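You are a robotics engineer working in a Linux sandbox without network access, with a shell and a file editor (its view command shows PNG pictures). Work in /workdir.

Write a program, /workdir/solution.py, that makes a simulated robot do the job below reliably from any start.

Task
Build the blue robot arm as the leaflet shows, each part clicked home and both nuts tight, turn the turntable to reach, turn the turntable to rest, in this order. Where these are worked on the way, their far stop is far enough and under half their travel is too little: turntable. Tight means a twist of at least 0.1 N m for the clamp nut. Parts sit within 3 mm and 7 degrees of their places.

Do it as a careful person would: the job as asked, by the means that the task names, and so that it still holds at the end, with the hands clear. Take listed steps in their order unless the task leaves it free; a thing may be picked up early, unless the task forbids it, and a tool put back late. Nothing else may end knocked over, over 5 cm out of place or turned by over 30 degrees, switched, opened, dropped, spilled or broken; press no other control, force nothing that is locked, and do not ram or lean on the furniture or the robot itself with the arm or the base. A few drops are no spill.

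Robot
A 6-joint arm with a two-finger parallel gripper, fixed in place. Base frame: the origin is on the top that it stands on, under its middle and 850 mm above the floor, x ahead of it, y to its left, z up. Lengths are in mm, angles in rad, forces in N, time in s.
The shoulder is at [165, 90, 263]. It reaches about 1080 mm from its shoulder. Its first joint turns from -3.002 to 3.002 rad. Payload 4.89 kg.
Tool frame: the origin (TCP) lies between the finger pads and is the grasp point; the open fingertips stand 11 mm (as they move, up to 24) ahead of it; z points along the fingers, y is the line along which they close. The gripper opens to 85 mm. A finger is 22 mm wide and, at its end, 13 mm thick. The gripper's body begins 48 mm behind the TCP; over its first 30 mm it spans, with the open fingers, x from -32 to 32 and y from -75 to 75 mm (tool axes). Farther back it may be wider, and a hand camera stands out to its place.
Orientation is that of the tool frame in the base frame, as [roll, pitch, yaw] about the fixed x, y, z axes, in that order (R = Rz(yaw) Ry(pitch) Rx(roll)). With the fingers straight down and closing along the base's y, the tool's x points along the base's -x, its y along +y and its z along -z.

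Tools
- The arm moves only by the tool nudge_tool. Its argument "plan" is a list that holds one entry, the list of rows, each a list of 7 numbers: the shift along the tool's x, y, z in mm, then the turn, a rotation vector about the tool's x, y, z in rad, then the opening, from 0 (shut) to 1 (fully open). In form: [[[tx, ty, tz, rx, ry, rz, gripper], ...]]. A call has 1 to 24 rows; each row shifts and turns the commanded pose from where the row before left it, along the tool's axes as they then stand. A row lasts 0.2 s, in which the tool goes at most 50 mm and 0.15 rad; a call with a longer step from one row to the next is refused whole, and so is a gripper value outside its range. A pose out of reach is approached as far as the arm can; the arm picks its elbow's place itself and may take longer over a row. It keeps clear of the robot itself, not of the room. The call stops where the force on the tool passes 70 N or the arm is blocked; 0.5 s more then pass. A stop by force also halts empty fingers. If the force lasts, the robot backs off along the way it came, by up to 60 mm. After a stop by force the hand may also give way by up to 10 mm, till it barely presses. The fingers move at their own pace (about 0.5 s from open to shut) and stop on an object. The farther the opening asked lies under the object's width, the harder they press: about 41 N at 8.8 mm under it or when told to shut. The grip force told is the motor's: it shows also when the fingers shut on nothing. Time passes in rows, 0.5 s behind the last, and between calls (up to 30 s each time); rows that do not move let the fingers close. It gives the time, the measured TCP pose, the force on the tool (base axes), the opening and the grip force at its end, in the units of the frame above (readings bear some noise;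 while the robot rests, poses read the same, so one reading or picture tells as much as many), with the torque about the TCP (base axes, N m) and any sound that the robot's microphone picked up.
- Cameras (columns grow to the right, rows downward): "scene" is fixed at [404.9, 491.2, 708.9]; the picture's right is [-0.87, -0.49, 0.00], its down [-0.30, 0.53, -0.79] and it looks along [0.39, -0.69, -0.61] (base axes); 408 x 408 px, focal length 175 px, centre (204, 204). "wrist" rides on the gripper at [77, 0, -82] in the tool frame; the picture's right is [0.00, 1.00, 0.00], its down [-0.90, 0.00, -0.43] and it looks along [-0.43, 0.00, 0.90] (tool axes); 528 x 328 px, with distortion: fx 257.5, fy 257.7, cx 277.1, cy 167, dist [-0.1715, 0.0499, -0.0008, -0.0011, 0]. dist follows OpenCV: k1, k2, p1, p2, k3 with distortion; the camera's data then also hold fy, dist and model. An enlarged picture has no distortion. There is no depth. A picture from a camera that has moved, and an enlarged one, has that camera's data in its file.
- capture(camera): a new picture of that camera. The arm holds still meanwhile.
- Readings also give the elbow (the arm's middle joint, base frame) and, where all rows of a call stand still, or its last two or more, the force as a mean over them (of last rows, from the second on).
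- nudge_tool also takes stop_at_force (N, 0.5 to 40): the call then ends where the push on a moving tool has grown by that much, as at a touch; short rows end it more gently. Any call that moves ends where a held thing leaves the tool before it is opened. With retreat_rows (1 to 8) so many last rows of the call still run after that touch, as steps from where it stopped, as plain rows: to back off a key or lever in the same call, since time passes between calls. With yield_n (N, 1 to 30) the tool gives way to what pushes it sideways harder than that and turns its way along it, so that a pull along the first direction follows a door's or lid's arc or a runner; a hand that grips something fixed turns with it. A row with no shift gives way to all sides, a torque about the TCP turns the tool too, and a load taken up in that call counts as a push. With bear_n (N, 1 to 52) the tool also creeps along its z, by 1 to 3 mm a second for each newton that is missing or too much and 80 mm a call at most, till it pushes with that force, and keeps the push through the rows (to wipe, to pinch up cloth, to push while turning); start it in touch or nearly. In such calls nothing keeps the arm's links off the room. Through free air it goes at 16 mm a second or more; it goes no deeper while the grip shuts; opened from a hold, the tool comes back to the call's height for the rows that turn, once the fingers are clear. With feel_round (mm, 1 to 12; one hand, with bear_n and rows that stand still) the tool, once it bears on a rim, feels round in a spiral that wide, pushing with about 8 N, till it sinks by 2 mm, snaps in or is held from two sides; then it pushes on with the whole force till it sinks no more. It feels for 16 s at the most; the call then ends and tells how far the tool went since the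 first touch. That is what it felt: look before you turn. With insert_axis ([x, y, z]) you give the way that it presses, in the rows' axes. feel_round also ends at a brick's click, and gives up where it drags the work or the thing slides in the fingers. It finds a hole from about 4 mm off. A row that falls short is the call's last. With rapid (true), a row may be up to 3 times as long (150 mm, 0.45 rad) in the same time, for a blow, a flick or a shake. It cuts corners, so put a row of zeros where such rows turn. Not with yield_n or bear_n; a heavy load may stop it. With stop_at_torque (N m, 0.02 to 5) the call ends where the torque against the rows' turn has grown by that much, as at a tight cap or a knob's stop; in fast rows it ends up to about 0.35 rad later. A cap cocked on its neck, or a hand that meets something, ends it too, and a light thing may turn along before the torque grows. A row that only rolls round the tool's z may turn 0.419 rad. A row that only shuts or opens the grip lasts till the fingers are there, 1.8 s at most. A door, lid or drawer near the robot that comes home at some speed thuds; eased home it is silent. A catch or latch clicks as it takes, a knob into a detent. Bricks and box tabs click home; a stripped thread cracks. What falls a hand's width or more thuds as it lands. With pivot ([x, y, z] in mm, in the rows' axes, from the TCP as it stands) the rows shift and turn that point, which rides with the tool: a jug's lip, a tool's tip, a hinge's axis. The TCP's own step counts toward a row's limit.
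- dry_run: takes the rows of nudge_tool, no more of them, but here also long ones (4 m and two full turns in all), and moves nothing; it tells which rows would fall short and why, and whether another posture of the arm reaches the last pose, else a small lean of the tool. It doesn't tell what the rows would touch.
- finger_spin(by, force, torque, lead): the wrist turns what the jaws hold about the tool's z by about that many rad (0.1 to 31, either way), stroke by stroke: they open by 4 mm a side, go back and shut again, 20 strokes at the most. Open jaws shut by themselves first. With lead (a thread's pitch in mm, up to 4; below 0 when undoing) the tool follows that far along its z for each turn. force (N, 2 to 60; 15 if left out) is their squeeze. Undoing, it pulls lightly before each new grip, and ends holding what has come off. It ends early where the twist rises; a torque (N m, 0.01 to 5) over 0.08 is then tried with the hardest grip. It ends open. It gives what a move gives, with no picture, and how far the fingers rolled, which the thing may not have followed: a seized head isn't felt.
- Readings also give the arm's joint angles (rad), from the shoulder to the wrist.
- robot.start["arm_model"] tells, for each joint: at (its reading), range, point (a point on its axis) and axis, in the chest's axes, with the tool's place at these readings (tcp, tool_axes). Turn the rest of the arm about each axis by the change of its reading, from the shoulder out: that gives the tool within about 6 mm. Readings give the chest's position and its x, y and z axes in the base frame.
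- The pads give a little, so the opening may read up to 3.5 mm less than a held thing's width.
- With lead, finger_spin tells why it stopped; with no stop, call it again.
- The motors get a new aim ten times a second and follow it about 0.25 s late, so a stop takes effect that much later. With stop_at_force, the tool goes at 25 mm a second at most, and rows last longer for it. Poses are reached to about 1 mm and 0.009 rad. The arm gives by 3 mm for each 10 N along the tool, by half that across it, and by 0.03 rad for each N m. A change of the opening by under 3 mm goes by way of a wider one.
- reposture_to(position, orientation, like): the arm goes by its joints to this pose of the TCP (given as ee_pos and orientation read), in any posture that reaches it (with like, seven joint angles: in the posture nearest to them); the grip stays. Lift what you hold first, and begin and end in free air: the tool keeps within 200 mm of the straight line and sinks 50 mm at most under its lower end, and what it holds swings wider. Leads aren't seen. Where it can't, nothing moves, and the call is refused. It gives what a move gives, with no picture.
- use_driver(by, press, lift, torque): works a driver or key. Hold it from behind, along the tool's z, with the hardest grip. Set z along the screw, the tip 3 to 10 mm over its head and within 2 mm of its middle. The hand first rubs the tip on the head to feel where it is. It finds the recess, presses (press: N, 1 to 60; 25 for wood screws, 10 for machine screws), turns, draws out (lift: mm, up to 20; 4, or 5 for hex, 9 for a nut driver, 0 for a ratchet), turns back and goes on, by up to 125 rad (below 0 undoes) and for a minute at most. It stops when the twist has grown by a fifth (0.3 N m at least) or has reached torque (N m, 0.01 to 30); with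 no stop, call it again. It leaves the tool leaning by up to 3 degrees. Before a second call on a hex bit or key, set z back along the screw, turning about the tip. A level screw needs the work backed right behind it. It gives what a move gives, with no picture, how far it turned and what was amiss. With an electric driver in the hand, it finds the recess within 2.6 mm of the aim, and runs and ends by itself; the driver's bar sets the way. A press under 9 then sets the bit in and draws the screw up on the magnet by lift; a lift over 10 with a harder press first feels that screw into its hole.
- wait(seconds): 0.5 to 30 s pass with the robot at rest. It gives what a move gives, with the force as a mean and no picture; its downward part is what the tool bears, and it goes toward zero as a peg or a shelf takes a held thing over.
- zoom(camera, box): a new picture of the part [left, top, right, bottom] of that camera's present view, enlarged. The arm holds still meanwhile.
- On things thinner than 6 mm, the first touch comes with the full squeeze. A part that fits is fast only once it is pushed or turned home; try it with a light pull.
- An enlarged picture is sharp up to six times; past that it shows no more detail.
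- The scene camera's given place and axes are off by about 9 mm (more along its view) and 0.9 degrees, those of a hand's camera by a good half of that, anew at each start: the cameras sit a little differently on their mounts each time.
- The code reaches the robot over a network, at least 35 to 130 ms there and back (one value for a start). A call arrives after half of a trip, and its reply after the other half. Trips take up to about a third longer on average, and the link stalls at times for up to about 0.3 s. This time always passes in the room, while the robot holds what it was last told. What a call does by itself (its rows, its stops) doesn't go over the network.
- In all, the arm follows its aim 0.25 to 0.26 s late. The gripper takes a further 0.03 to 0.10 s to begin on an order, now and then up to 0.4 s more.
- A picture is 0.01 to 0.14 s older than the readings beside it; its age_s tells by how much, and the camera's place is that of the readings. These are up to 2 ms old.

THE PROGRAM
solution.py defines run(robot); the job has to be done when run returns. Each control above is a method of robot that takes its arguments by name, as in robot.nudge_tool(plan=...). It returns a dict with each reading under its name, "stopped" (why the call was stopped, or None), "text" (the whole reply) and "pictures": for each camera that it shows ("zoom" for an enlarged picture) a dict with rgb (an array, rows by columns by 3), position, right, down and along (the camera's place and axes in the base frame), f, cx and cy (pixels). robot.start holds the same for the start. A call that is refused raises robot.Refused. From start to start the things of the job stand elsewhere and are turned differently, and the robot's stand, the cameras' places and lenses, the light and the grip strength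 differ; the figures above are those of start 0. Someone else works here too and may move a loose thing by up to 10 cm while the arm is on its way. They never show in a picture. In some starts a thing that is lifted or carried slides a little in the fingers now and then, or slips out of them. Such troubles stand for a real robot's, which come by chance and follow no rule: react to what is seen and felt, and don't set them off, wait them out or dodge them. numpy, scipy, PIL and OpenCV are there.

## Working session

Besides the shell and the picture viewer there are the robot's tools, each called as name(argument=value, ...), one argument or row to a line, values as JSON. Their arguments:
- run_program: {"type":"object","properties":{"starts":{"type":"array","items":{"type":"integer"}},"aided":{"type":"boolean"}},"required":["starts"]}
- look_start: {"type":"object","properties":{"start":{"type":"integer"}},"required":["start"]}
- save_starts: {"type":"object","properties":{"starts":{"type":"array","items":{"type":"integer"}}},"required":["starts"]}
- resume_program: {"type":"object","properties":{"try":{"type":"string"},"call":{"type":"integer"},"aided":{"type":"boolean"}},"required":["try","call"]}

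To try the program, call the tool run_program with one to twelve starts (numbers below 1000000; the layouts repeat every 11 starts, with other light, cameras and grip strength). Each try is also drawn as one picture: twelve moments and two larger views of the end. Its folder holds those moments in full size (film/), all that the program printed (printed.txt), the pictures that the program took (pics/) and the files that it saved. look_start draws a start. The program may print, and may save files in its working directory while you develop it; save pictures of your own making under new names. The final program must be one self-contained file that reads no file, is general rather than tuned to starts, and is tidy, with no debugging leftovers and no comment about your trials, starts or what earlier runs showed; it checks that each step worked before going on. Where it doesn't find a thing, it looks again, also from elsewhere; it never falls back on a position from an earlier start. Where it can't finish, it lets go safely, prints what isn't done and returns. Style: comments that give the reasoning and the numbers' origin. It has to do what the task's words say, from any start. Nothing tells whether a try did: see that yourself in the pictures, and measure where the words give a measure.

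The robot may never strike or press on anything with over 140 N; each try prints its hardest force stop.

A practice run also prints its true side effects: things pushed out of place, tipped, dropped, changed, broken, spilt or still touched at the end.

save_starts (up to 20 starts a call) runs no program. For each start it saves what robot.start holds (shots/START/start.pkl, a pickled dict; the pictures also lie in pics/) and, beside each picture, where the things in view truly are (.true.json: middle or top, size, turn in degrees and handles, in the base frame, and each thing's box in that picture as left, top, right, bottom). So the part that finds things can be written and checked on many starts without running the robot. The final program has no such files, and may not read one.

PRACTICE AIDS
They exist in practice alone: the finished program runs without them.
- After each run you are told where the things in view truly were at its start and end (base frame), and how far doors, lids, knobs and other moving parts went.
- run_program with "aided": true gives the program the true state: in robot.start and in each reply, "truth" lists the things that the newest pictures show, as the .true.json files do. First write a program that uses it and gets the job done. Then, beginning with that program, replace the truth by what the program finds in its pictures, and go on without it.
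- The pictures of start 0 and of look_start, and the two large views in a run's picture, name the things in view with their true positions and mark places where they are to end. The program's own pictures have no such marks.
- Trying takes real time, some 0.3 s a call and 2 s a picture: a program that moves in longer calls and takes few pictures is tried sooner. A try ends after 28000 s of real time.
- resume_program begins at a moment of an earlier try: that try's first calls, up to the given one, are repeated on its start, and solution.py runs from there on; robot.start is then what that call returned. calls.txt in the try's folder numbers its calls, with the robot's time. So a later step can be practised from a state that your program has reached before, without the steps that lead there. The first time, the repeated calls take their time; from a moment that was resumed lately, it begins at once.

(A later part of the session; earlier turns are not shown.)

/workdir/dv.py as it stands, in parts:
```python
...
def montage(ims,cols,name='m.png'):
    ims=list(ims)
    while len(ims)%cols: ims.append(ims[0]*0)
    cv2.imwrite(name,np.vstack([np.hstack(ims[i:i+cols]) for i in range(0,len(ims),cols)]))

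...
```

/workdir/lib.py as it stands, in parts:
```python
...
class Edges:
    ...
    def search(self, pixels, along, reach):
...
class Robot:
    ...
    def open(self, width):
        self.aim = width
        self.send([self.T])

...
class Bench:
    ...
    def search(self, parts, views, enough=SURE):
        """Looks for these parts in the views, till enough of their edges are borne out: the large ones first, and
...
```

run_program(
  starts=[32,33,34,35,36,37,38,39,40,41,42],
)

```text
start 32: the program ran to its end; ended at 1420 s after 750 calls; force stops 0; side effects: none; picture: runs/028_start32/film.png
truly, at the start (base frame, mm): robot arm base middle [885.0, 205.0, 31.0], turned 0.0 degrees; clamp bar middle [415.0, 101.0, 4.0], turned 61.0 degrees; control board middle [896.0, 52.0, 18.0], turned 88.0 degrees; battery pack middle [909.0, -60.0, 19.0], turned -65.0 degrees; shoulder servo middle [515.0, 112.0, 23.0], turned 102.0 degrees; clamp nut middle [466.0, -59.0, 8.0], turned -84.0 degrees; upper arm middle [521.0, -11.0, 27.0], turned -45.0 degrees; elbow servo middle [419.0, -20.0, 18.0], turned -21.0 degrees; servo clip middle [723.0, 127.0, 13.0], turned 21.0 degrees; forearm middle [726.0, -52.0, 28.0], turned 55.0 degrees; claw plate middle [820.0, -14.0, 19.0], turned -100.0 degrees; claw servo middle [645.0, 125.0, 15.0], turned 156.0 degrees; claw finger middle [805.0, 105.0, 10.0], turned 177.0 degrees; turntable middle [869.0, 208.0, 68.0], turned to 0.0 degrees (shut 0.0, open 120.0); servo horn middle [222.0, 249.0, 71.0], turned to -0.0 degrees (shut -92.0, open 92.0); battery pack middle [288.0, 241.0, 46.0], turned 0.0 degrees
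truly, at the end (base frame, mm): robot arm base middle [884.0, 205.0, 31.0], turned 0.0 degrees; clamp bar middle [869.0, 221.0, 93.0], turned 1.0 degrees; control board middle [967.0, 183.0, 26.0], turned 0.0 degrees; battery pack middle [966.0, 237.0, 21.0], turned 0.0 degrees; shoulder servo middle [868.0, 206.0, 88.0], turned 0.0 degrees; clamp nut middle [834.0, 221.0, 104.0], turned 96.0 degrees; clamp nut middle [902.0, 221.0, 104.0], turned 111.0 degrees; upper arm middle [848.0, 198.0, 145.0], turned 0.0 degrees; elbow servo middle [846.0, 193.0, 209.0], turned 0.0 degrees; servo clip middle [846.0, 207.0, 199.0], turned 0.0 degrees; forearm middle [788.0, 175.0, 228.0], turned 0.0 degrees; claw plate middle [711.0, 176.0, 242.0], turned 0.0 degrees; claw servo middle [710.0, 176.0, 251.0], turned 0.0 degrees; claw finger middle [659.0, 193.0, 242.0], turned 0.0 degrees; claw finger middle [658.0, 159.0, 242.0], turned -1.0 degrees; turntable middle [868.0, 208.0, 68.0], turned to 0.0 degrees (shut 0.0, open 120.0)
truly, parts that move: turntable turns from 0 (shut) to 120 (open) degrees: 0 at the start, 0 to 120 on the way, 0 at the end; servo horn turns from -92 (shut) to 92 (open) degrees: -0 at the start, -0 to -0 on the way, -0 at the end; relays drawer slides from 0 (shut) to 118 (open) mm: 0 at the start, 0 to 0 on the way, 0 at the end; boards drawer slides from 0 (shut) to 118 (open) mm: 0 at the start, 0 to 0 on the way, 0 at the end; proto drawer slides from 0 (shut) to 118 (open) mm: 0 at the start, 0 to 0 on the way, 0 at the end; fifth-lowest-row far-right drawer slides from 0 (shut) to 118 (open) mm: 4 at the start, 4 to 4 on the way, 4 at the end; sweep button slides from 0 (shut) to 3 (open) mm: -0 at the start, -0 to -0 on the way, -0 at the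 end; servo tester switch turns from -12 (shut) to 12 (open) degrees: -12 at the start, -12 to -12 on the way, -12 at the end
The arm is built, and was turned to REACH and back to REST.

start 33: the program ran to its end; ended at 1293 s after 670 calls; force stops 0; side effects: none; picture: runs/028_start33/film.png
truly, at the start (base frame, mm): robot arm base middle [885.0, 205.0, 31.0], turned 0.0 degrees; clamp bar middle [700.0, 71.0, 12.0], turned -3.0 degrees; control board middle [996.0, 20.0, 10.0], turned -62.0 degrees; battery pack middle [919.0, -79.0, 19.0], turned 81.0 degrees; shoulder servo middle [604.0, 106.0, 24.0], turned -144.0 degrees; clamp nut middle [541.0, 5.0, 15.0], turned 59.0 degrees; upper arm middle [486.0, 73.0, 25.0], turned 153.0 degrees; elbow servo middle [601.0, -9.0, 26.0], turned -5.0 degrees; servo clip middle [467.0, -48.0, 17.0], turned 9.0 degrees; forearm middle [661.0, -100.0, 20.0], turned 179.0 degrees; claw plate middle [812.0, 56.0, 19.0], turned 3.0 degrees; claw servo middle [707.0, 113.0, 15.0], turned -156.0 degrees; claw finger middle [809.0, -78.0, 14.0], turned 131.0 degrees; claw finger middle [744.0, -17.0, 14.0], turned -4.0 degrees; turntable middle [869.0, 208.0, 68.0], turned to 0.0 degrees (shut 0.0, open 120.0); sweep button middle [292.0, 187.0, 33.0], slid to -0.0 (shut 0.0, open 3.0)
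truly, at the end (base frame, mm): robot arm base middle [885.0, 206.0, 31.0], turned 0.0 degrees; clamp bar middle [869.0, 222.0, 93.0], turned -1.0 degrees; control board middle [968.0, 184.0, 26.0], turned 0.0 degrees; battery pack middle [966.0, 238.0, 22.0], turned -1.0 degrees; shoulder servo middle [868.0, 207.0, 88.0], turned 0.0 degrees; clamp nut middle [903.0, 222.0, 104.0], turned -158.0 degrees; clamp nut middle [835.0, 222.0, 104.0], turned -19.0 degrees; upper arm middle [848.0, 199.0, 145.0], turned -1.0 degrees; elbow servo middle [846.0, 193.0, 209.0], turned -1.0 degrees; servo clip middle [846.0, 208.0, 199.0], turned 180.0 degrees; forearm middle [788.0, 176.0, 228.0], turned -1.0 degrees; claw plate middle [711.0, 177.0, 242.0], turned -1.0 degrees; claw servo middle [711.0, 177.0, 251.0], turned -1.0 degrees; claw finger middle [659.0, 195.0, 242.0], turned -1.0 degrees; claw finger middle [659.0, 161.0, 242.0], turned -1.0 degrees; turntable middle [869.0, 209.0, 68.0], turned to 0.0 degrees (shut 0.0, open 120.0)
truly, parts that move: turntable turns from 0 (shut) to 120 (open) degrees: 0 at the start, 0 to 120 on the way, 0 at the end; sweep button slides from 0 (shut) to 3 (open) mm: -0 at the start, -0 to -0 on the way, -0 at the end
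The arm is built, and was turned to REACH and back to REST.

start 34: the program ran to its end; ended at 1559 s after 906 calls; force stops 0; side effects: none; picture: runs/028_start34/film.png
truly, at the start (base frame, mm): robot arm base middle [771.0, -481.0, 31.0], turned -45.0 degrees; clamp bar middle [785.0, -751.0, 4.0], turned -66.0 degrees; control board middle [737.0, -609.0, 10.0], turned 165.0 degrees; battery pack middle [565.0, -559.0, 19.0], turned 1.0 degrees; shoulder servo middle [486.0, -330.0, 24.0], turned -15.0 degrees; clamp nut middle [645.0, -616.0, 15.0], turned 176.0 degrees; clamp nut middle [482.0, -534.0, 15.0], turned 172.0 degrees; upper arm middle [317.0, -308.0, 19.0], turned -70.0 degrees; elbow servo middle [363.0, -204.0, 18.0], turned 167.0 degrees; servo clip middle [268.0, -263.0, 13.0], turned -83.0 degrees; forearm middle [380.0, -513.0, 26.0], turned 157.0 degrees; claw plate middle [563.0, -437.0, 19.0], turned 170.0 degrees; claw servo middle [473.0, -621.0, 15.0], turned -166.0 degrees; claw finger middle [359.0, -365.0, 14.0], turned 122.0 degrees; claw finger middle [605.0, -666.0, 14.0], turned -110.0 degrees; turntable middle [762.0, -467.0, 68.0], turned to 0.0 degrees (shut 0.0, open 120.0)
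truly, at the end (base frame, mm): robot arm base middle [771.0, -480.0, 31.0], turned -45.0 degrees; clamp bar middle [771.0, -457.0, 93.0], turned -44.0 degrees; control board middle [814.0, -554.0, 26.0], turned -45.0 degrees; battery pack middle [852.0, -515.0, 21.0], turned -45.0 degrees; shoulder servo middle [760.0, -468.0, 88.0], turned -44.0 degrees; clamp nut middle [746.0, -434.0, 104.0], turned -171.0 degrees; clamp nut middle [795.0, -480.0, 104.0], turned 172.0 degrees; upper arm middle [740.0, -460.0, 145.0], turned -44.0 degrees; elbow servo middle [735.0, -462.0, 209.0], turned -44.0 degrees; servo clip middle [745.0, -452.0, 199.0], turned -45.0 degrees; forearm middle [681.0, -435.0, 228.0], turned -44.0 degrees; claw plate middle [625.0, -381.0, 242.0], turned -44.0 degrees; claw servo middle [625.0, -381.0, 251.0], turned -44.0 degrees; claw finger middle [600.0, -332.0, 242.0], turned -45.0 degrees; claw finger middle [576.0, -357.0, 242.0], turned -44.0 degrees; turntable middle [762.0, -467.0, 68.0], turned to 1.8 degrees (shut 0.0, open 120.0)
truly, parts that move: turntable turns from 0 (shut) to 120 (open) degrees: 0 at the start, 0 to 1.8 on the way, 1.8 at the end
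claw plate: it no longer lies where it did
Giving up the elbow servo was not found
Not done: the elbow servo is not in; the forearm is not in; the claw plate is not in; the claw servo is not in; the green claw finger is not in; the blue claw finger is not in; the turntable was not turned to REACH; the turntable was not turned back to REST.

start 35: the program ran to its end; ended at 1342 s after 702 calls; force stops 0; side effects: none; picture: runs/028_start35/film.png
truly, at the start (base frame, mm): robot arm base middle [885.0, 205.0, 31.0], turned 0.0 degrees; clamp bar middle [447.0, -101.0, 4.0], turned -5.0 degrees; control board middle [914.0, 78.0, 18.0], turned -80.0 degrees; battery pack middle [861.0, -67.0, 19.0], turned 19.0 degrees; shoulder servo middle [426.0, 126.0, 19.0], turned 71.0 degrees; clamp nut middle [934.0, -23.0, 15.0], turned 81.0 degrees; clamp nut middle [592.0, -109.0, 7.0], turned -123.0 degrees; upper arm middle [521.0, 110.0, 23.0], turned 91.0 degrees; elbow servo middle [584.0, 62.0, 26.0], turned -168.0 degrees; servo clip middle [666.0, 127.0, 13.0], turned -2.0 degrees; forearm middle [505.0, -35.0, 28.0], turned -30.0 degrees; claw plate middle [830.0, 70.0, 19.0], turned 148.0 degrees; claw servo middle [683.0, 40.0, 23.0], turned 179.0 degrees; claw finger middle [696.0, -15.0, 14.0], turned 24.0 degrees; claw finger middle [735.0, 118.0, 11.0], turned 83.0 degrees; turntable middle [869.0, 208.0, 68.0], turned to 0.0 degrees (shut 0.0, open 120.0)
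truly, at the end (base frame, mm): robot arm base middle [884.0, 205.0, 31.0], turned 0.0 degrees; clamp bar middle [869.0, 220.0, 93.0], turned 0.0 degrees; control board middle [968.0, 183.0, 26.0], turned 0.0 degrees; battery pack middle [966.0, 237.0, 22.0], turned 0.0 degrees; shoulder servo middle [868.0, 206.0, 88.0], turned 0.0 degrees; clamp nut middle [902.0, 221.0, 104.0], turned 64.0 degrees; clamp nut middle [834.0, 221.0, 104.0], turned -70.0 degrees; upper arm middle [848.0, 198.0, 145.0], turned 0.0 degrees; elbow servo middle [846.0, 192.0, 209.0], turned 0.0 degrees; servo clip middle [846.0, 207.0, 199.0], turned 0.0 degrees; forearm middle [788.0, 175.0, 228.0], turned 0.0 degrees; claw plate middle [711.0, 175.0, 242.0], turned 0.0 degrees; claw servo middle [711.0, 175.0, 251.0], turned 0.0 degrees; claw finger middle [659.0, 192.0, 242.0], turned 0.0 degrees; claw finger middle [659.0, 158.0, 242.0], turned 0.0 degrees; turntable middle [868.0, 208.0, 68.0], turned to 0.0 degrees (shut 0.0, open 120.0)
truly, parts that move: turntable turns from 0 (shut) to 120 (open) degrees: 0 at the start, 0 to 120 on the way, 0 at the end
control board: it slipped out of the fingers
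The arm is built, and was turned to REACH and back to REST.

start 36: the program ran to its end; ended at 1290 s after 697 calls; force stops 0; side effects: none; picture: runs/028_start36/film.png
truly, at the start (base frame, mm): robot arm base middle [771.0, -481.0, 31.0], turned -45.0 degrees; clamp bar middle [552.0, -410.0, 11.0], turned 29.0 degrees; control board middle [595.0, -583.0, 18.0], turned 61.0 degrees; battery pack middle [567.0, -658.0, 19.0], turned 131.0 degrees; shoulder servo middle [476.0, -607.0, 25.0], turned 137.0 degrees; clamp nut middle [533.0, -507.0, 15.0], turned 121.0 degrees; upper arm middle [352.0, -327.0, 25.0], turned -2.0 degrees; elbow servo middle [490.0, -346.0, 24.0], turned 173.0 degrees; servo clip middle [494.0, -472.0, 21.0], turned 35.0 degrees; forearm middle [372.0, -434.0, 28.0], turned 62.0 degrees; claw plate middle [835.0, -706.0, 11.0], turned 170.0 degrees; claw servo middle [614.0, -436.0, 15.0], turned -63.0 degrees; claw finger middle [735.0, -653.0, 6.0], turned -55.0 degrees; claw finger middle [664.0, -537.0, 14.0], turned 177.0 degrees; turntable middle [762.0, -467.0, 68.0], turned to 0.0 degrees (shut 0.0, open 120.0); boards drawer middle [770.0, 104.0, 350.0], slid to 0.0 (shut 0.0, open 118.0)
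truly, at the end (base frame, mm): robot arm base middle [771.0, -480.0, 31.0], turned -45.0 degrees; clamp bar middle [771.0, -457.0, 93.0], turned -45.0 degrees; control board middle [814.0, -554.0, 26.0], turned -44.0 degrees; battery pack middle [851.0, -515.0, 21.0], turned -45.0 degrees; shoulder servo middle [760.0, -467.0, 88.0], turned -45.0 degrees; clamp nut middle [747.0, -433.0, 104.0], turned 113.0 degrees; clamp nut middle [795.0, -481.0, 104.0], turned -53.0 degrees; upper arm middle [740.0, -459.0, 145.0], turned -45.0 degrees; elbow servo middle [735.0, -462.0, 209.0], turned -45.0 degrees; servo clip middle [745.0, -451.0, 199.0], turned 135.0 degrees; forearm middle [682.0, -432.0, 228.0], turned -46.0 degrees; claw plate middle [628.0, -377.0, 242.0], turned -46.0 degrees; claw servo middle [628.0, -377.0, 251.0], turned -46.0 degrees; claw finger middle [604.0, -328.0, 242.0], turned -46.0 degrees; claw finger middle [580.0, -352.0, 242.0], turned -46.0 degrees; turntable middle [762.0, -466.0, 68.0], turned to 0.0 degrees (shut 0.0, open 120.0)
truly, parts that move: turntable turns from 0 (shut) to 120 (open) degrees: 0 at the start, 0 to 120 on the way, 0 at the end; boards drawer slides from 0 (shut) to 118 (open) mm: 0 at the start, 0 to 0 on the way, 0 at the end; servo angle dial turns from -90 (shut) to 90 (open) degrees: -0 at the start, -0 to -0 on the way, -0 at the end
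claw plate: it slipped out of the fingers
The arm is built, and was turned to REACH and back to REST.

start 37: the program ran to its end; ended at 1391 s after 762 calls; force stops 0; side effects: none; picture: runs/028_start37/film.png
truly, at the start (base frame, mm): robot arm base middle [885.0, 205.0, 31.0], turned 0.0 degrees; clamp bar middle [719.0, 1.0, 12.0], turned -143.0 degrees; control board middle [674.0, 128.0, 10.0], turned 13.0 degrees; battery pack middle [1052.0, -49.0, 11.0], turned -68.0 degrees; shoulder servo middle [811.0, -84.0, 27.0], turned -88.0 degrees; clamp nut middle [474.0, 12.0, 7.0], turned 162.0 degrees; clamp nut middle [748.0, -110.0, 7.0], turned -57.0 degrees; upper arm middle [459.0, 78.0, 23.0], turned 79.0 degrees; elbow servo middle [418.0, 21.0, 18.0], turned -163.0 degrees; servo clip middle [568.0, -16.0, 21.0], turned -152.0 degrees; forearm middle [632.0, -118.0, 7.0], turned -165.0 degrees; claw plate middle [1022.0, 65.0, 11.0], turned -161.0 degrees; claw servo middle [803.0, 9.0, 23.0], turned 121.0 degrees; claw finger middle [974.0, -27.0, 6.0], turned -7.0 degrees; claw finger middle [848.0, 71.0, 14.0], turned 73.0 degrees; turntable middle [869.0, 208.0, 68.0], turned to 0.0 degrees (shut 0.0, open 120.0)
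truly, at the end (base frame, mm): robot arm base middle [884.0, 206.0, 31.0], turned 0.0 degrees; clamp bar middle [869.0, 222.0, 93.0], turned 179.0 degrees; control board middle [967.0, 184.0, 26.0], turned 0.0 degrees; battery pack middle [966.0, 237.0, 21.0], turned -1.0 degrees; shoulder servo middle [868.0, 207.0, 88.0], turned -1.0 degrees; clamp nut middle [834.0, 222.0, 104.0], turned 48.0 degrees; clamp nut middle [902.0, 222.0, 104.0], turned -27.0 degrees; upper arm middle [848.0, 199.0, 145.0], turned -1.0 degrees; elbow servo middle [846.0, 193.0, 209.0], turned -1.0 degrees; servo clip middle [846.0, 208.0, 199.0], turned -1.0 degrees; forearm middle [788.0, 176.0, 228.0], turned 0.0 degrees; claw plate middle [711.0, 177.0, 242.0], turned -1.0 degrees; claw servo middle [711.0, 177.0, 251.0], turned 0.0 degrees; claw finger middle [659.0, 194.0, 242.0], turned 0.0 degrees; claw finger middle [658.0, 160.0, 242.0], turned 0.0 degrees; turntable middle [868.0, 209.0, 68.0], turned to 0.0 degrees (shut 0.0, open 120.0)
truly, parts that move: turntable turns from 0 (shut) to 120 (open) degrees: 0 at the start, 0 to 120 on the way, 0 at the end
claw plate: it no longer lies where it did
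The arm is built, and was turned to REACH and back to REST.

start 38: the program ran to its end; ended at 1322 s after 680 calls; force stops 0; side effects: none; picture: runs/028_start38/film.png
truly, at the start (base frame, mm): robot arm base middle [885.0, 205.0, 31.0], turned 0.0 degrees; clamp bar middle [1030.0, 37.0, 4.0], turned 98.0 degrees; control board middle [896.0, 52.0, 18.0], turned 88.0 degrees; battery pack middle [927.0, -17.0, 19.0], turned 38.0 degrees; shoulder servo middle [574.0, 106.0, 25.0], turned 32.0 degrees; upper arm middle [670.0, 117.0, 23.0], turned -54.0 degrees; elbow servo middle [700.0, -16.0, 26.0], turned -65.0 degrees; servo clip middle [447.0, 41.0, 13.0], turned -170.0 degrees; forearm middle [697.0, -97.0, 20.0], turned 175.0 degrees; claw plate middle [793.0, 76.0, 19.0], turned 163.0 degrees; claw servo middle [807.0, -4.0, 23.0], turned -46.0 degrees; claw finger middle [525.0, -13.0, 14.0], turned -70.0 degrees; claw finger middle [805.0, -52.0, 14.0], turned 0.0 degrees; turntable middle [869.0, 208.0, 68.0], turned to 0.0 degrees (shut 0.0, open 120.0); plywood parts board middle [710.0, 5.0, 12.0], turned 0.0 degrees
truly, at the end (base frame, mm): robot arm base middle [884.0, 205.0, 31.0], turned 0.0 degrees; clamp bar middle [869.0, 221.0, 93.0], turned 179.0 degrees; control board middle [967.0, 184.0, 26.0], turned 0.0 degrees; battery pack middle [966.0, 238.0, 21.0], turned 0.0 degrees; shoulder servo middle [868.0, 207.0, 88.0], turned 0.0 degrees; clamp nut middle [902.0, 222.0, 104.0], turned 30.0 degrees; clamp nut middle [834.0, 221.0, 104.0], turned -171.0 degrees; upper arm middle [849.0, 199.0, 145.0], turned -1.0 degrees; elbow servo middle [846.0, 193.0, 209.0], turned 0.0 degrees; servo clip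 middle [847.0, 208.0, 199.0], turned 0.0 degrees; forearm middle [789.0, 176.0, 228.0], turned 0.0 degrees; claw plate middle [711.0, 176.0, 242.0], turned 0.0 degrees; claw servo middle [711.0, 176.0, 251.0], turned 0.0 degrees; claw finger middle [660.0, 194.0, 242.0], turned -1.0 degrees; claw finger middle [659.0, 159.0, 242.0], turned 0.0 degrees; turntable middle [868.0, 209.0, 68.0], turned to 0.0 degrees (shut 0.0, open 120.0)
truly, parts that move: turntable turns from 0 (shut) to 120 (open) degrees: 0 at the start, 0 to 120 on the way, 0 at the end; motors drawer slides from 0 (shut) to 118 (open) mm: 0 at the start, 0 to 0 on the way, 0 at the end; fifth-lowest-row far-right drawer slides from 0 (shut) to 118 (open) mm: 4 at the start, 4 to 4 on the way, 4 at the end; sweep button slides from 0 (shut) to 3 (open) mm: -0 at the start, -0 to -0 on the way, -0 at the end; servo tester switch turns from -12 (shut) to 12 (open) degrees: -12 at the start, -12 to -12 on the way, -12 at the end
The arm is built, and was turned to REACH and back to REST.

start 39: the program ran to its end; ended at 1279 s after 676 calls; force stops 0; side effects: none; picture: runs/028_start39/film.png
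truly, at the start (base frame, mm): robot arm base middle [959.0, 208.0, 31.0], turned -2.0 degrees; clamp bar middle [486.0, 129.0, 4.0], turned -40.0 degrees; control board middle [908.0, 88.0, 18.0], turned -145.0 degrees; battery pack middle [899.0, -88.0, 18.0], turned -49.0 degrees; shoulder servo middle [594.0, 83.0, 27.0], turned -51.0 degrees; clamp nut middle [516.0, 24.0, 15.0], turned 14.0 degrees; clamp nut middle [947.0, 29.0, 7.0], turned 97.0 degrees; upper arm middle [714.0, -48.0, 27.0], turned -24.0 degrees; elbow servo middle [437.0, 13.0, 18.0], turned 30.0 degrees; servo clip middle [410.0, -50.0, 13.0], turned 177.0 degrees; forearm middle [628.0, -50.0, 28.0], turned 176.0 degrees; claw plate middle [812.0, 52.0, 19.0], turned 90.0 degrees; claw servo middle [694.0, -102.0, 15.0], turned 50.0 degrees; claw finger middle [922.0, -21.0, 14.0], turned 7.0 degrees; claw finger middle [805.0, -52.0, 14.0], turned 0.0 degrees; turntable middle [943.0, 212.0, 68.0], turned to 0.0 degrees (shut 0.0, open 120.0)
truly, at the end (base frame, mm): robot arm base middle [915.0, 199.0, 31.0], turned -2.0 degrees; clamp bar middle [900.0, 215.0, 93.0], turned -2.0 degrees; control board middle [997.0, 174.0, 26.0], turned -2.0 degrees; battery pack middle [998.0, 228.0, 22.0], turned -2.0 degrees; shoulder servo middle [899.0, 201.0, 88.0], turned -2.0 degrees; clamp nut middle [866.0, 216.0, 104.0], turned -54.0 degrees; clamp nut middle [934.0, 214.0, 104.0], turned 80.0 degrees; upper arm middle [879.0, 193.0, 145.0], turned -3.0 degrees; elbow servo middle [877.0, 187.0, 209.0], turned -2.0 degrees; servo clip middle [877.0, 202.0, 199.0], turned -2.0 degrees; forearm middle [818.0, 172.0, 228.0], turned -2.0 degrees; claw plate middle [741.0, 175.0, 242.0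], turned -2.0 degrees; claw servo middle [741.0, 175.0, 251.0], turned -2.0 degrees; claw finger middle [690.0, 193.0, 242.0], turned -2.0 degrees; claw finger middle [689.0, 159.0, 242.0], turned -2.0 degrees; turntable middle [899.0, 202.0, 68.0], turned to 0.0 degrees (shut 0.0, open 120.0)
truly, parts that move: turntable turns from 0 (shut) to 120 (open) degrees: 0 at the start, 0 to 120 on the way, 0 at the end
right clamp nut: it no longer lies where it did
The arm is built, and was turned to REACH and back to REST.

start 40: the program ran to its end; ended at 1214 s after 662 calls; force stops 0; side effects: none; picture: runs/028_start40/film.png
truly, at the start (base frame, mm): robot arm base middle [867.0, 200.0, 31.0], turned -3.0 degrees; clamp bar middle [858.0, 41.0, 9.0], turned -179.0 degrees; control board middle [965.0, 53.0, 10.0], turned 121.0 degrees; battery pack middle [619.0, -89.0, 18.0], turned 79.0 degrees; shoulder servo middle [519.0, 128.0, 19.0], turned 85.0 degrees; clamp nut middle [308.0, 65.0, 7.0], turned 26.0 degrees; clamp nut middle [798.0, 4.0, 15.0], turned 179.0 degrees; upper arm middle [421.0, 69.0, 27.0], turned 110.0 degrees; elbow servo middle [358.0, -35.0, 18.0], turned -103.0 degrees; servo clip middle [555.0, -46.0, 21.0], turned 121.0 degrees; forearm middle [719.0, -85.0, 28.0], turned -164.0 degrees; claw plate middle [712.0, 56.0, 19.0], turned 3.0 degrees; claw servo middle [459.0, -100.0, 15.0], turned -61.0 degrees; claw finger middle [722.0, 0.0, 14.0], turned 179.0 degrees; claw finger middle [604.0, 105.0, 10.0], turned -167.0 degrees; turntable middle [851.0, 204.0, 68.0], turned to 0.0 degrees (shut 0.0, open 120.0)
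truly, at the end (base frame, mm): robot arm base middle [866.0, 201.0, 31.0], turned -3.0 degrees; clamp bar middle [851.0, 217.0, 93.0], turned 177.0 degrees; control board middle [948.0, 174.0, 26.0], turned -3.0 degrees; battery pack middle [950.0, 228.0, 22.0], turned -4.0 degrees; shoulder servo middle [850.0, 203.0, 88.0], turned -3.0 degrees; clamp nut middle [817.0, 219.0, 104.0], turned 21.0 degrees; clamp nut middle [885.0, 216.0, 104.0], turned 165.0 degrees; upper arm middle [830.0, 196.0, 145.0], turned -4.0 degrees; elbow servo middle [827.0, 190.0, 209.0], turned -4.0 degrees; servo clip middle [828.0, 205.0, 199.0], turned 176.0 degrees; forearm middle [768.0, 177.0, 228.0], turned -4.0 degrees; claw plate middle [691.0, 182.0, 242.0], turned -4.0 degrees; claw servo middle [691.0, 182.0, 251.0], turned -4.0 degrees; claw finger middle [641.0, 204.0, 242.0], turned -5.0 degrees; claw finger middle [638.0, 169.0, 242.0], turned -5.0 degrees; turntable middle [850.0, 205.0, 68.0], turned to 0.0 degrees (shut 0.0, open 120.0)
truly, parts that move: turntable turns from 0 (shut) to 120 (open) degrees: 0 at the start, 0 to 120 on the way, 0 at the end
The arm is built, and was turned to REACH and back to REST.

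start 41: the program ran to its end; ended at 1270 s after 696 calls; force stops 0; side effects: none; picture: runs/028_start41/film.png
truly, at the start (base frame, mm): robot arm base middle [885.0, 205.0, 31.0], turned 0.0 degrees; clamp bar middle [562.0, -51.0, 12.0], turned -64.0 degrees; control board middle [877.0, 53.0, 18.0], turned 63.0 degrees; battery pack middle [962.0, 33.0, 15.0], turned 16.0 degrees; shoulder servo middle [575.0, 131.0, 19.0], turned 166.0 degrees; upper arm middle [685.0, 97.0, 27.0], turned -71.0 degrees; elbow servo middle [460.0, 131.0, 18.0], turned 163.0 degrees; servo clip middle [876.0, -69.0, 17.0], turned -112.0 degrees; forearm middle [429.0, -34.0, 20.0], turned -138.0 degrees; claw plate middle [1075.0, 20.0, 11.0], turned 25.0 degrees; claw finger middle [713.0, -58.0, 14.0], turned 0.0 degrees; claw finger middle [822.0, -67.0, 14.0], turned -114.0 degrees; turntable middle [869.0, 208.0, 68.0], turned to 0.0 degrees (shut 0.0, open 120.0)
truly, at the end (base frame, mm): robot arm base middle [884.0, 206.0, 31.0], turned 0.0 degrees; clamp bar middle [869.0, 222.0, 93.0], turned 0.0 degrees; control board middle [967.0, 184.0, 26.0], turned 0.0 degrees; battery pack middle [966.0, 238.0, 21.0], turned 0.0 degrees; shoulder servo middle [868.0, 207.0, 88.0], turned 0.0 degrees; clamp nut middle [834.0, 221.0, 104.0], turned 24.0 degrees; clamp nut middle [902.0, 222.0, 104.0], turned 136.0 degrees; upper arm middle [848.0, 198.0, 145.0], turned 0.0 degrees; elbow servo middle [846.0, 193.0, 209.0], turned 1.0 degrees; servo clip middle [846.0, 207.0, 199.0], turned 0.0 degrees; forearm middle [788.0, 176.0, 228.0], turned 0.0 degrees; claw plate middle [711.0, 176.0, 242.0], turned 0.0 degrees; claw servo middle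 [711.0, 176.0, 251.0], turned 0.0 degrees; claw finger middle [659.0, 193.0, 242.0], turned 0.0 degrees; claw finger middle [659.0, 158.0, 242.0], turned 0.0 degrees; turntable middle [868.0, 209.0, 68.0], turned to 0.0 degrees (shut 0.0, open 120.0)
truly, parts that move: turntable turns from 0 (shut) to 120 (open) degrees: 0 at the start, 0 to 120 on the way, 0 at the end; proto drawer slides from 0 (shut) to 118 (open) mm: 0 at the start, 0 to 0 on the way, 0 at the end; fifth-lowest-row far-right drawer slides from 0 (shut) to 118 (open) mm: 4 at the start, 4 to 4 on the way, 4 at the end; sweep button slides from 0 (shut) to 3 (open) mm: -0 at the start, -0 to -0 on the way, -0 at the end; servo tester switch turns from -12 (shut) to 12 (open) degrees: -12 at the start, -12 to -12 on the way, -12 at the end; servo angle dial turns from -90 (shut) to 90 (open) degrees: -0 at the start, -0 to -0 on the way, -0 at the end; second-lowest-row far-right drawer slides from 0 (shut) to 118 (open) mm: 0 at the start, 0 to 0 on the way, 0 at the end; bottom-row far-right drawer slides from 0 (shut) to 118 (open) mm: 0 at the start, 0 to 0 on the way, 0 at the end
The arm is built, and was turned to REACH and back to REST.

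start 42: the program ran to its end; ended at 1431 s after 672 calls; force stops 0; side effects: none; picture: runs/028_start42/film.png
truly, at the start (base frame, mm): robot arm base middle [885.0, 205.0, 31.0], turned 0.0 degrees; clamp bar middle [703.0, 108.0, 10.0], turned 70.0 degrees; control board middle [1037.0, 71.0, 10.0], turned 175.0 degrees; battery pack middle [889.0, -93.0, 17.0], turned 43.0 degrees; shoulder servo middle [500.0, -73.0, 27.0], turned 164.0 degrees; clamp nut middle [463.0, 123.0, 7.0], turned 25.0 degrees; clamp nut middle [411.0, -20.0, 7.0], turned 136.0 degrees; upper arm middle [444.0, 58.0, 23.0], turned -119.0 degrees; elbow servo middle [601.0, -9.0, 26.0], turned -5.0 degrees; servo clip middle [758.0, -104.0, 13.0], turned -172.0 degrees; forearm middle [596.0, -109.0, 10.0], turned 152.0 degrees; claw plate middle [863.0, 44.0, 19.0], turned 88.0 degrees; claw servo middle [816.0, 112.0, 15.0], turned 81.0 degrees; claw finger middle [756.0, -3.0, 14.0], turned 4.0 degrees; claw finger middle [994.0, -52.0, 6.0], turned 140.0 degrees; turntable middle [869.0, 208.0, 68.0], turned to 0.0 degrees (shut 0.0, open 120.0)
truly, at the end (base frame, mm): robot arm base middle [884.0, 205.0, 31.0], turned 0.0 degrees; clamp bar middle [869.0, 221.0, 93.0], turned -1.0 degrees; control board middle [967.0, 183.0, 26.0], turned 0.0 degrees; battery pack middle [966.0, 237.0, 22.0], turned 0.0 degrees; shoulder servo middle [868.0, 207.0, 88.0], turned 0.0 degrees; clamp nut middle [834.0, 221.0, 104.0], turned 2.0 degrees; clamp nut middle [902.0, 221.0, 104.0], turned 136.0 degrees; upper arm middle [848.0, 198.0, 145.0], turned -1.0 degrees; elbow servo middle [846.0, 193.0, 209.0], turned 0.0 degrees; servo clip middle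 [847.0, 207.0, 199.0], turned -1.0 degrees; forearm middle [788.0, 175.0, 228.0], turned 1.0 degrees; claw plate middle [711.0, 174.0, 242.0], turned 0.0 degrees; claw servo middle [711.0, 174.0, 251.0], turned 0.0 degrees; claw finger middle [659.0, 192.0, 242.0], turned 0.0 degrees; claw finger middle [659.0, 158.0, 242.0], turned 0.0 degrees; turntable middle [868.0, 208.0, 68.0], turned to 0.0 degrees (shut 0.0, open 120.0)
truly, parts that move: turntable turns from 0 (shut) to 120 (open) degrees: 0 at the start, 0 to 120 on the way, 0 at the end
The arm is built, and was turned to REACH and back to REST.
```

```bash
cd /workdir; grep -n "FAKED\|SOUGHT" runs/028_*/log.txt | cut -c1-140; grep -n "sits" runs/028_start34/log.txt | tail -32 | cut -c1-170; grep -n -A12 "sits elbow servo False" runs/028_start34/log.txt | tail -8 | cut -c1-200; grep " track" runs/028_start34/log.txt | tail -3
```

```text
68: 551   sits left clamp nut True 0.55 0.59 [-1.5  0.1  1. ][1.8 2.3 2.4] ['o24']
80: 747   sits right clamp nut True 0.55 0.55 [-1.   0.5  1.4][ 0.2  2.4 -0.1] ['o28']
96: 831   sits upper arm True 0.64 0.64 [-0.5 -0.5  0. ][-0.  -0.5 -0.5] ['o34']
105: 874   sits elbow servo True 0.62 0.62 [-0.5  0.6 -0. ][-0.9 -0.1 -0.3] ['o38']
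114: 918   sits servo clip True 0.66 0.67 [-0.7  0.4 -0.3][1.2 0.7 0.1] ['o42']
124: 976   sits forearm True 0.49 0.52 [ 0.1  0.  -0.2][ 0.  -0.2 -0. ] ['o46']
140:1046   sits claw plate True 0.62 0.63 [ 0.  -0.5 -0.1][-0.7  0.8 -0.2] ['o56']
149:1092   sits claw servo True 0.61 0.59 [0.4 0.  0.1][1.  0.5 0.3] ['o60']
159:1136   sits green claw finger False 0.10 0.59 [ 0.8 -3.8 -0.1][ 0.8 -0.5  1. ] ['o64']
161:1144   sits battery pack True 0.38 0.39 [-0.6  0.5  0.3][2.2 1.2 0.5] 
162:1144   sits control board True 0.42 0.43 [-0.6  0.   0.1][0.8 0.3 0.2] 
163:1144   sits shoulder servo True 0.26 0.28 [ 0.3 -0.2  0. ][ 1.  -0.7  0.3] 
164:1144   sits clamp bar True 0.46 0.44 [0.  0.6 0.7][ 1.7  0.3 -0. ] 
165:1144   sits left clamp nut True 0.48 0.54 [0.4 0.1 0.7][ 3.3 -0.1 -3.9] 
166:1144   sits right clamp nut True 0.40 0.43 [0.  0.6 0.6][1.5 0.7 1.5] 
168:1156   sits upper arm True 0.34 0.36 [ 0.8 -0.9 -0.4][-0.3 -0.3  0.2] 
169:1156   sits elbow servo True 0.16 0.18 [ 0.6  0.1 -0.8][-0.  -1.1  0.3] 
170:1156   sits servo clip True 0.69 0.70 [ 0.2 -0.7 -0.1][-0.5 -0.1 -0.8] 
171:1156   sits forearm True 0.46 0.45 [-0.2  0.9 -0.1][ 1.5 -0.   0.4] 
172:1156   sits claw plate True 0.47 0.46 [-0.1 -0.1 -0.4][ 0.5  0.4 -0.1] 
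173:1156   sits claw servo True 0.38 0.43 [-0.3 -0.2  0.8][-0.3  0.7  0. ] 
174:1156   sits green claw finger True 0.45 0.47 [-0.   0.1  0.4][-0.3  0.2 -0.2] 
183:1207   sits blue claw finger True 0.54 0.54 [0.2 0.1 0.1][ 3.6 -1.6 -0.2] ['o72']
185:1218   sits battery pack True 0.37 0.40 [-0.8  0.5  0.5][2.2 1.4 0.4] 
186:1218   sits control board True 0.42 0.43 [-0.7  0.   0.2][1.  0.3 0.2] 
187:1218   sits shoulder servo True 0.26 0.26 [ 0.2 -0.3  0.1][ 0.8 -0.4  0.1] 
188:1218   sits clamp bar True 0.45 0.47 [0.1 0.6 0.8][ 1.8  0.4 -0. ] 
189:1218   sits left clamp nut True 0.47 0.54 [0.2 0.1 0.8][ 3.2  1.1 -1.5] 
190:1218   sits right clamp nut True 0.40 0.45 [0.  0.6 0.7][1.5 0.6 1.9] 
192:1230   sits upper arm True 0.34 0.36 [ 0.7 -0.8 -0.3][-0.3 -0.3  0.2] 
193:1230   sits elbow servo False 0.14 0.24 [1.1 1.8 2. ][ 4.9 -3.6 -0.7] ['o77', 'o78']
194:1230   sits servo clip True 0.70 0.70 [ 0.2 -0.6  0. ][-0.5 -0.3 -0.7] 
198-1265   search 2 {'elbow ser': 0.23}
199-1284   examine 0.05 [ 765.2 -278.1    5.8][  8.9  -4.3 125.2] moved 6.6 0.17 ['o81', 'o82']
200-1284   search 2 {'elbow ser': 0.0}
201-1319   search 9 {'elbow ser': 0.0}
202-1423   search 23 {'elbow ser': 0.0}
203-1526   search 23 {'elbow ser': 0.0}
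204-1526 GIVING UP Traceback (most recent call last):
205-  File "solution.py", line 2404, in run
1195   track 0.44 [ 0.  -0.2  0. ][ 0.   0.  -0.2] angle 0.4 ['o71']
1218   track 0.50 [0.3 0.5 0. ][0.  0.  0.6] angle 1.0 ['o73', 'o74']
1230   track 0.41 [-0.2 -0.1  0. ][ 0.   0.  -0.4] angle 0.6 ['o75', 'o76']
```

```bash
cd /workdir && python3 - <<'EOF'
exec(open('dv.py').read())
montage([cv2.imread('runs/028_start34/o%03d.jpg'%k) for k in (77,78,64,63)],2)
EOF
sed -n 150,158p runs/028_start34/log.txt | cut -c1-220; python3 - <<'EOF'
import glob,re,collections,numpy as np
d=collections.defaultdict(list)
for f in glob.glob('/workdir/runs/02[1458]_*/log.txt'):
    for l in open(f):
        m=re.search(r'sits (.*?) (True|False) (\S+) (\S+) \[(.*?)\]\[(.*?)\] ?(.*)',l)
        if m:
            single=m[7].count("'o")==1
            d[m[1],single].append(float(m[3]))
            if m[2]=='False': print(f[14:-8],l.strip()[:150])
for k,v in sorted(d.items()): print(k,len(v),np.sort(v)[:4],end='; ')
EOF
```

```text
1092 == green claw finger  rt 1410 cpu 166
1100   examine 0.39 [ 601.2 -691.7    8.1][   0.3   -0.  -109.9] moved 0.5 0.01 ['o61', 'o62']
1100   search 2 {'green cla': 0.39}
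1100   take w9.2+12 tip[-19.  -8.   4.] dir[ 0.  0. -1.] lean 0 roll 0.4 cost 3.2 seat 
1115   holds w9.3 37N [-0.8  0.   0.5][ 0.   0.2 -0. ]
1124   regard 0.22 0.40 drift 0.4 [-0.5 -0.7 -0.3][-0.  -0.2  0.2] 
1124   track 0.37 [0.4 0.3 0. ][0.  0.  0.4] angle -0.4 ['o63']
1133      nudge_ {'stop_at_force': 4} h=0.0 F [ 1.8 -2.4 -0.5] w9.3 ['heard: snap', 'stopped in row 15: force']
1133   home True [-0.3 -0.6  0. ][ 0.2 -0.3  0.3]
028_start42 1227   sits green claw finger False 0.13 0.56 [ 1.2 -3.8  0.4][ 0.7 -0.5  1.2] ['o60']
021_start9 1334   sits green claw finger False 0.12 0.57 [ 1.1 -3.9  0.2][ 0.4 -0.5  1.4] ['o62']
021_start13 1104   sits green claw finger False 0.08 0.55 [ 2.  -3.2 -0.6][ 1.4 -1.   0.4] ['o56']
028_start34 1136   sits green claw finger False 0.10 0.59 [ 0.8 -3.8 -0.1][ 0.8 -0.5  1. ] ['o64']
028_start34 1230   sits elbow servo False 0.14 0.24 [1.1 1.8 2. ][ 4.9 -3.6 -0.7] ['o77', 'o78']
025_start24 1484   sits green claw finger False 0.15 0.59 [ 1.  -3.  -0.1][ 1.2 -0.4  1.1] ['o91']
('battery pack', False) 33 [0.35 0.35 0.36 0.36]; ('battery pack', True) 33 [0.45 0.47 0.51 0.51]; ('blue claw finger', False) 27 [0.51 0.52 0.53 0.53]; ('blue claw finger', True) 28 [0.52 0.53 0.53 0.54]; ('clamp bar', False) 33 [0.41 0.41 0.43 0.44]; ('clamp bar', True) 33 [0.48 0.5  0.5  0.5 ]; ('claw plate', False) 32 [0.38 0.39 0.41 0.41]; ('claw plate', True) 30 [0.57 0.59 0.6  0.6 ]; ('claw servo', False) 32 [0.37 0.38 0.38 0.39]; ('claw servo', True) 30 [0.55 0.58 0.58 0.59]; ('control board', False) 33 [0.39 0.4  0.41 0.42]; ('control board', True) 33 [0.52 0.52 0.53 0.53]; ('elbow servo', False) 33 [0.14 0.15 0.16 0.16]; ('elbow servo', True) 30 [0.57 0.59 0.59 0.59]; ('forearm', False) 32 [0.34 0.34 0.35 0.35]; ('forearm', True) 30 [0.41 0.47 0.49 0.49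]; ('green claw finger', False) 32 [0.36 0.39 0.41 0.41]; ('green claw finger', True) 30 [0.08 0.1  0.12 0.13]; ('left clamp nut', False) 33 [0.45 0.46 0.47 0.48]; ('left clamp nut', True) 32 [0.39 0.53 0.54 0.54]; ('right clamp nut', False) 33 [0.39 0.4  0.4  0.4 ]; ('right clamp nut', True) 31 [0.35 0.49 0.49 0.51]; ('servo clip', False) 33 [0.52 0.53 0.57 0.61]; ('servo clip', True) 30 [0.63 0.65 0.66 0.67]; ('shoulder servo', False) 33 [0.23 0.24 0.26 0.26]; ('shoulder servo', True) 33 [0.51 0.51 0.52 0.52]; ('upper arm', False) 33 [0.22 0.23 0.24 0.25]; ('upper arm', True) 30 [0.51 0.51 0.56 0.58]; 
```

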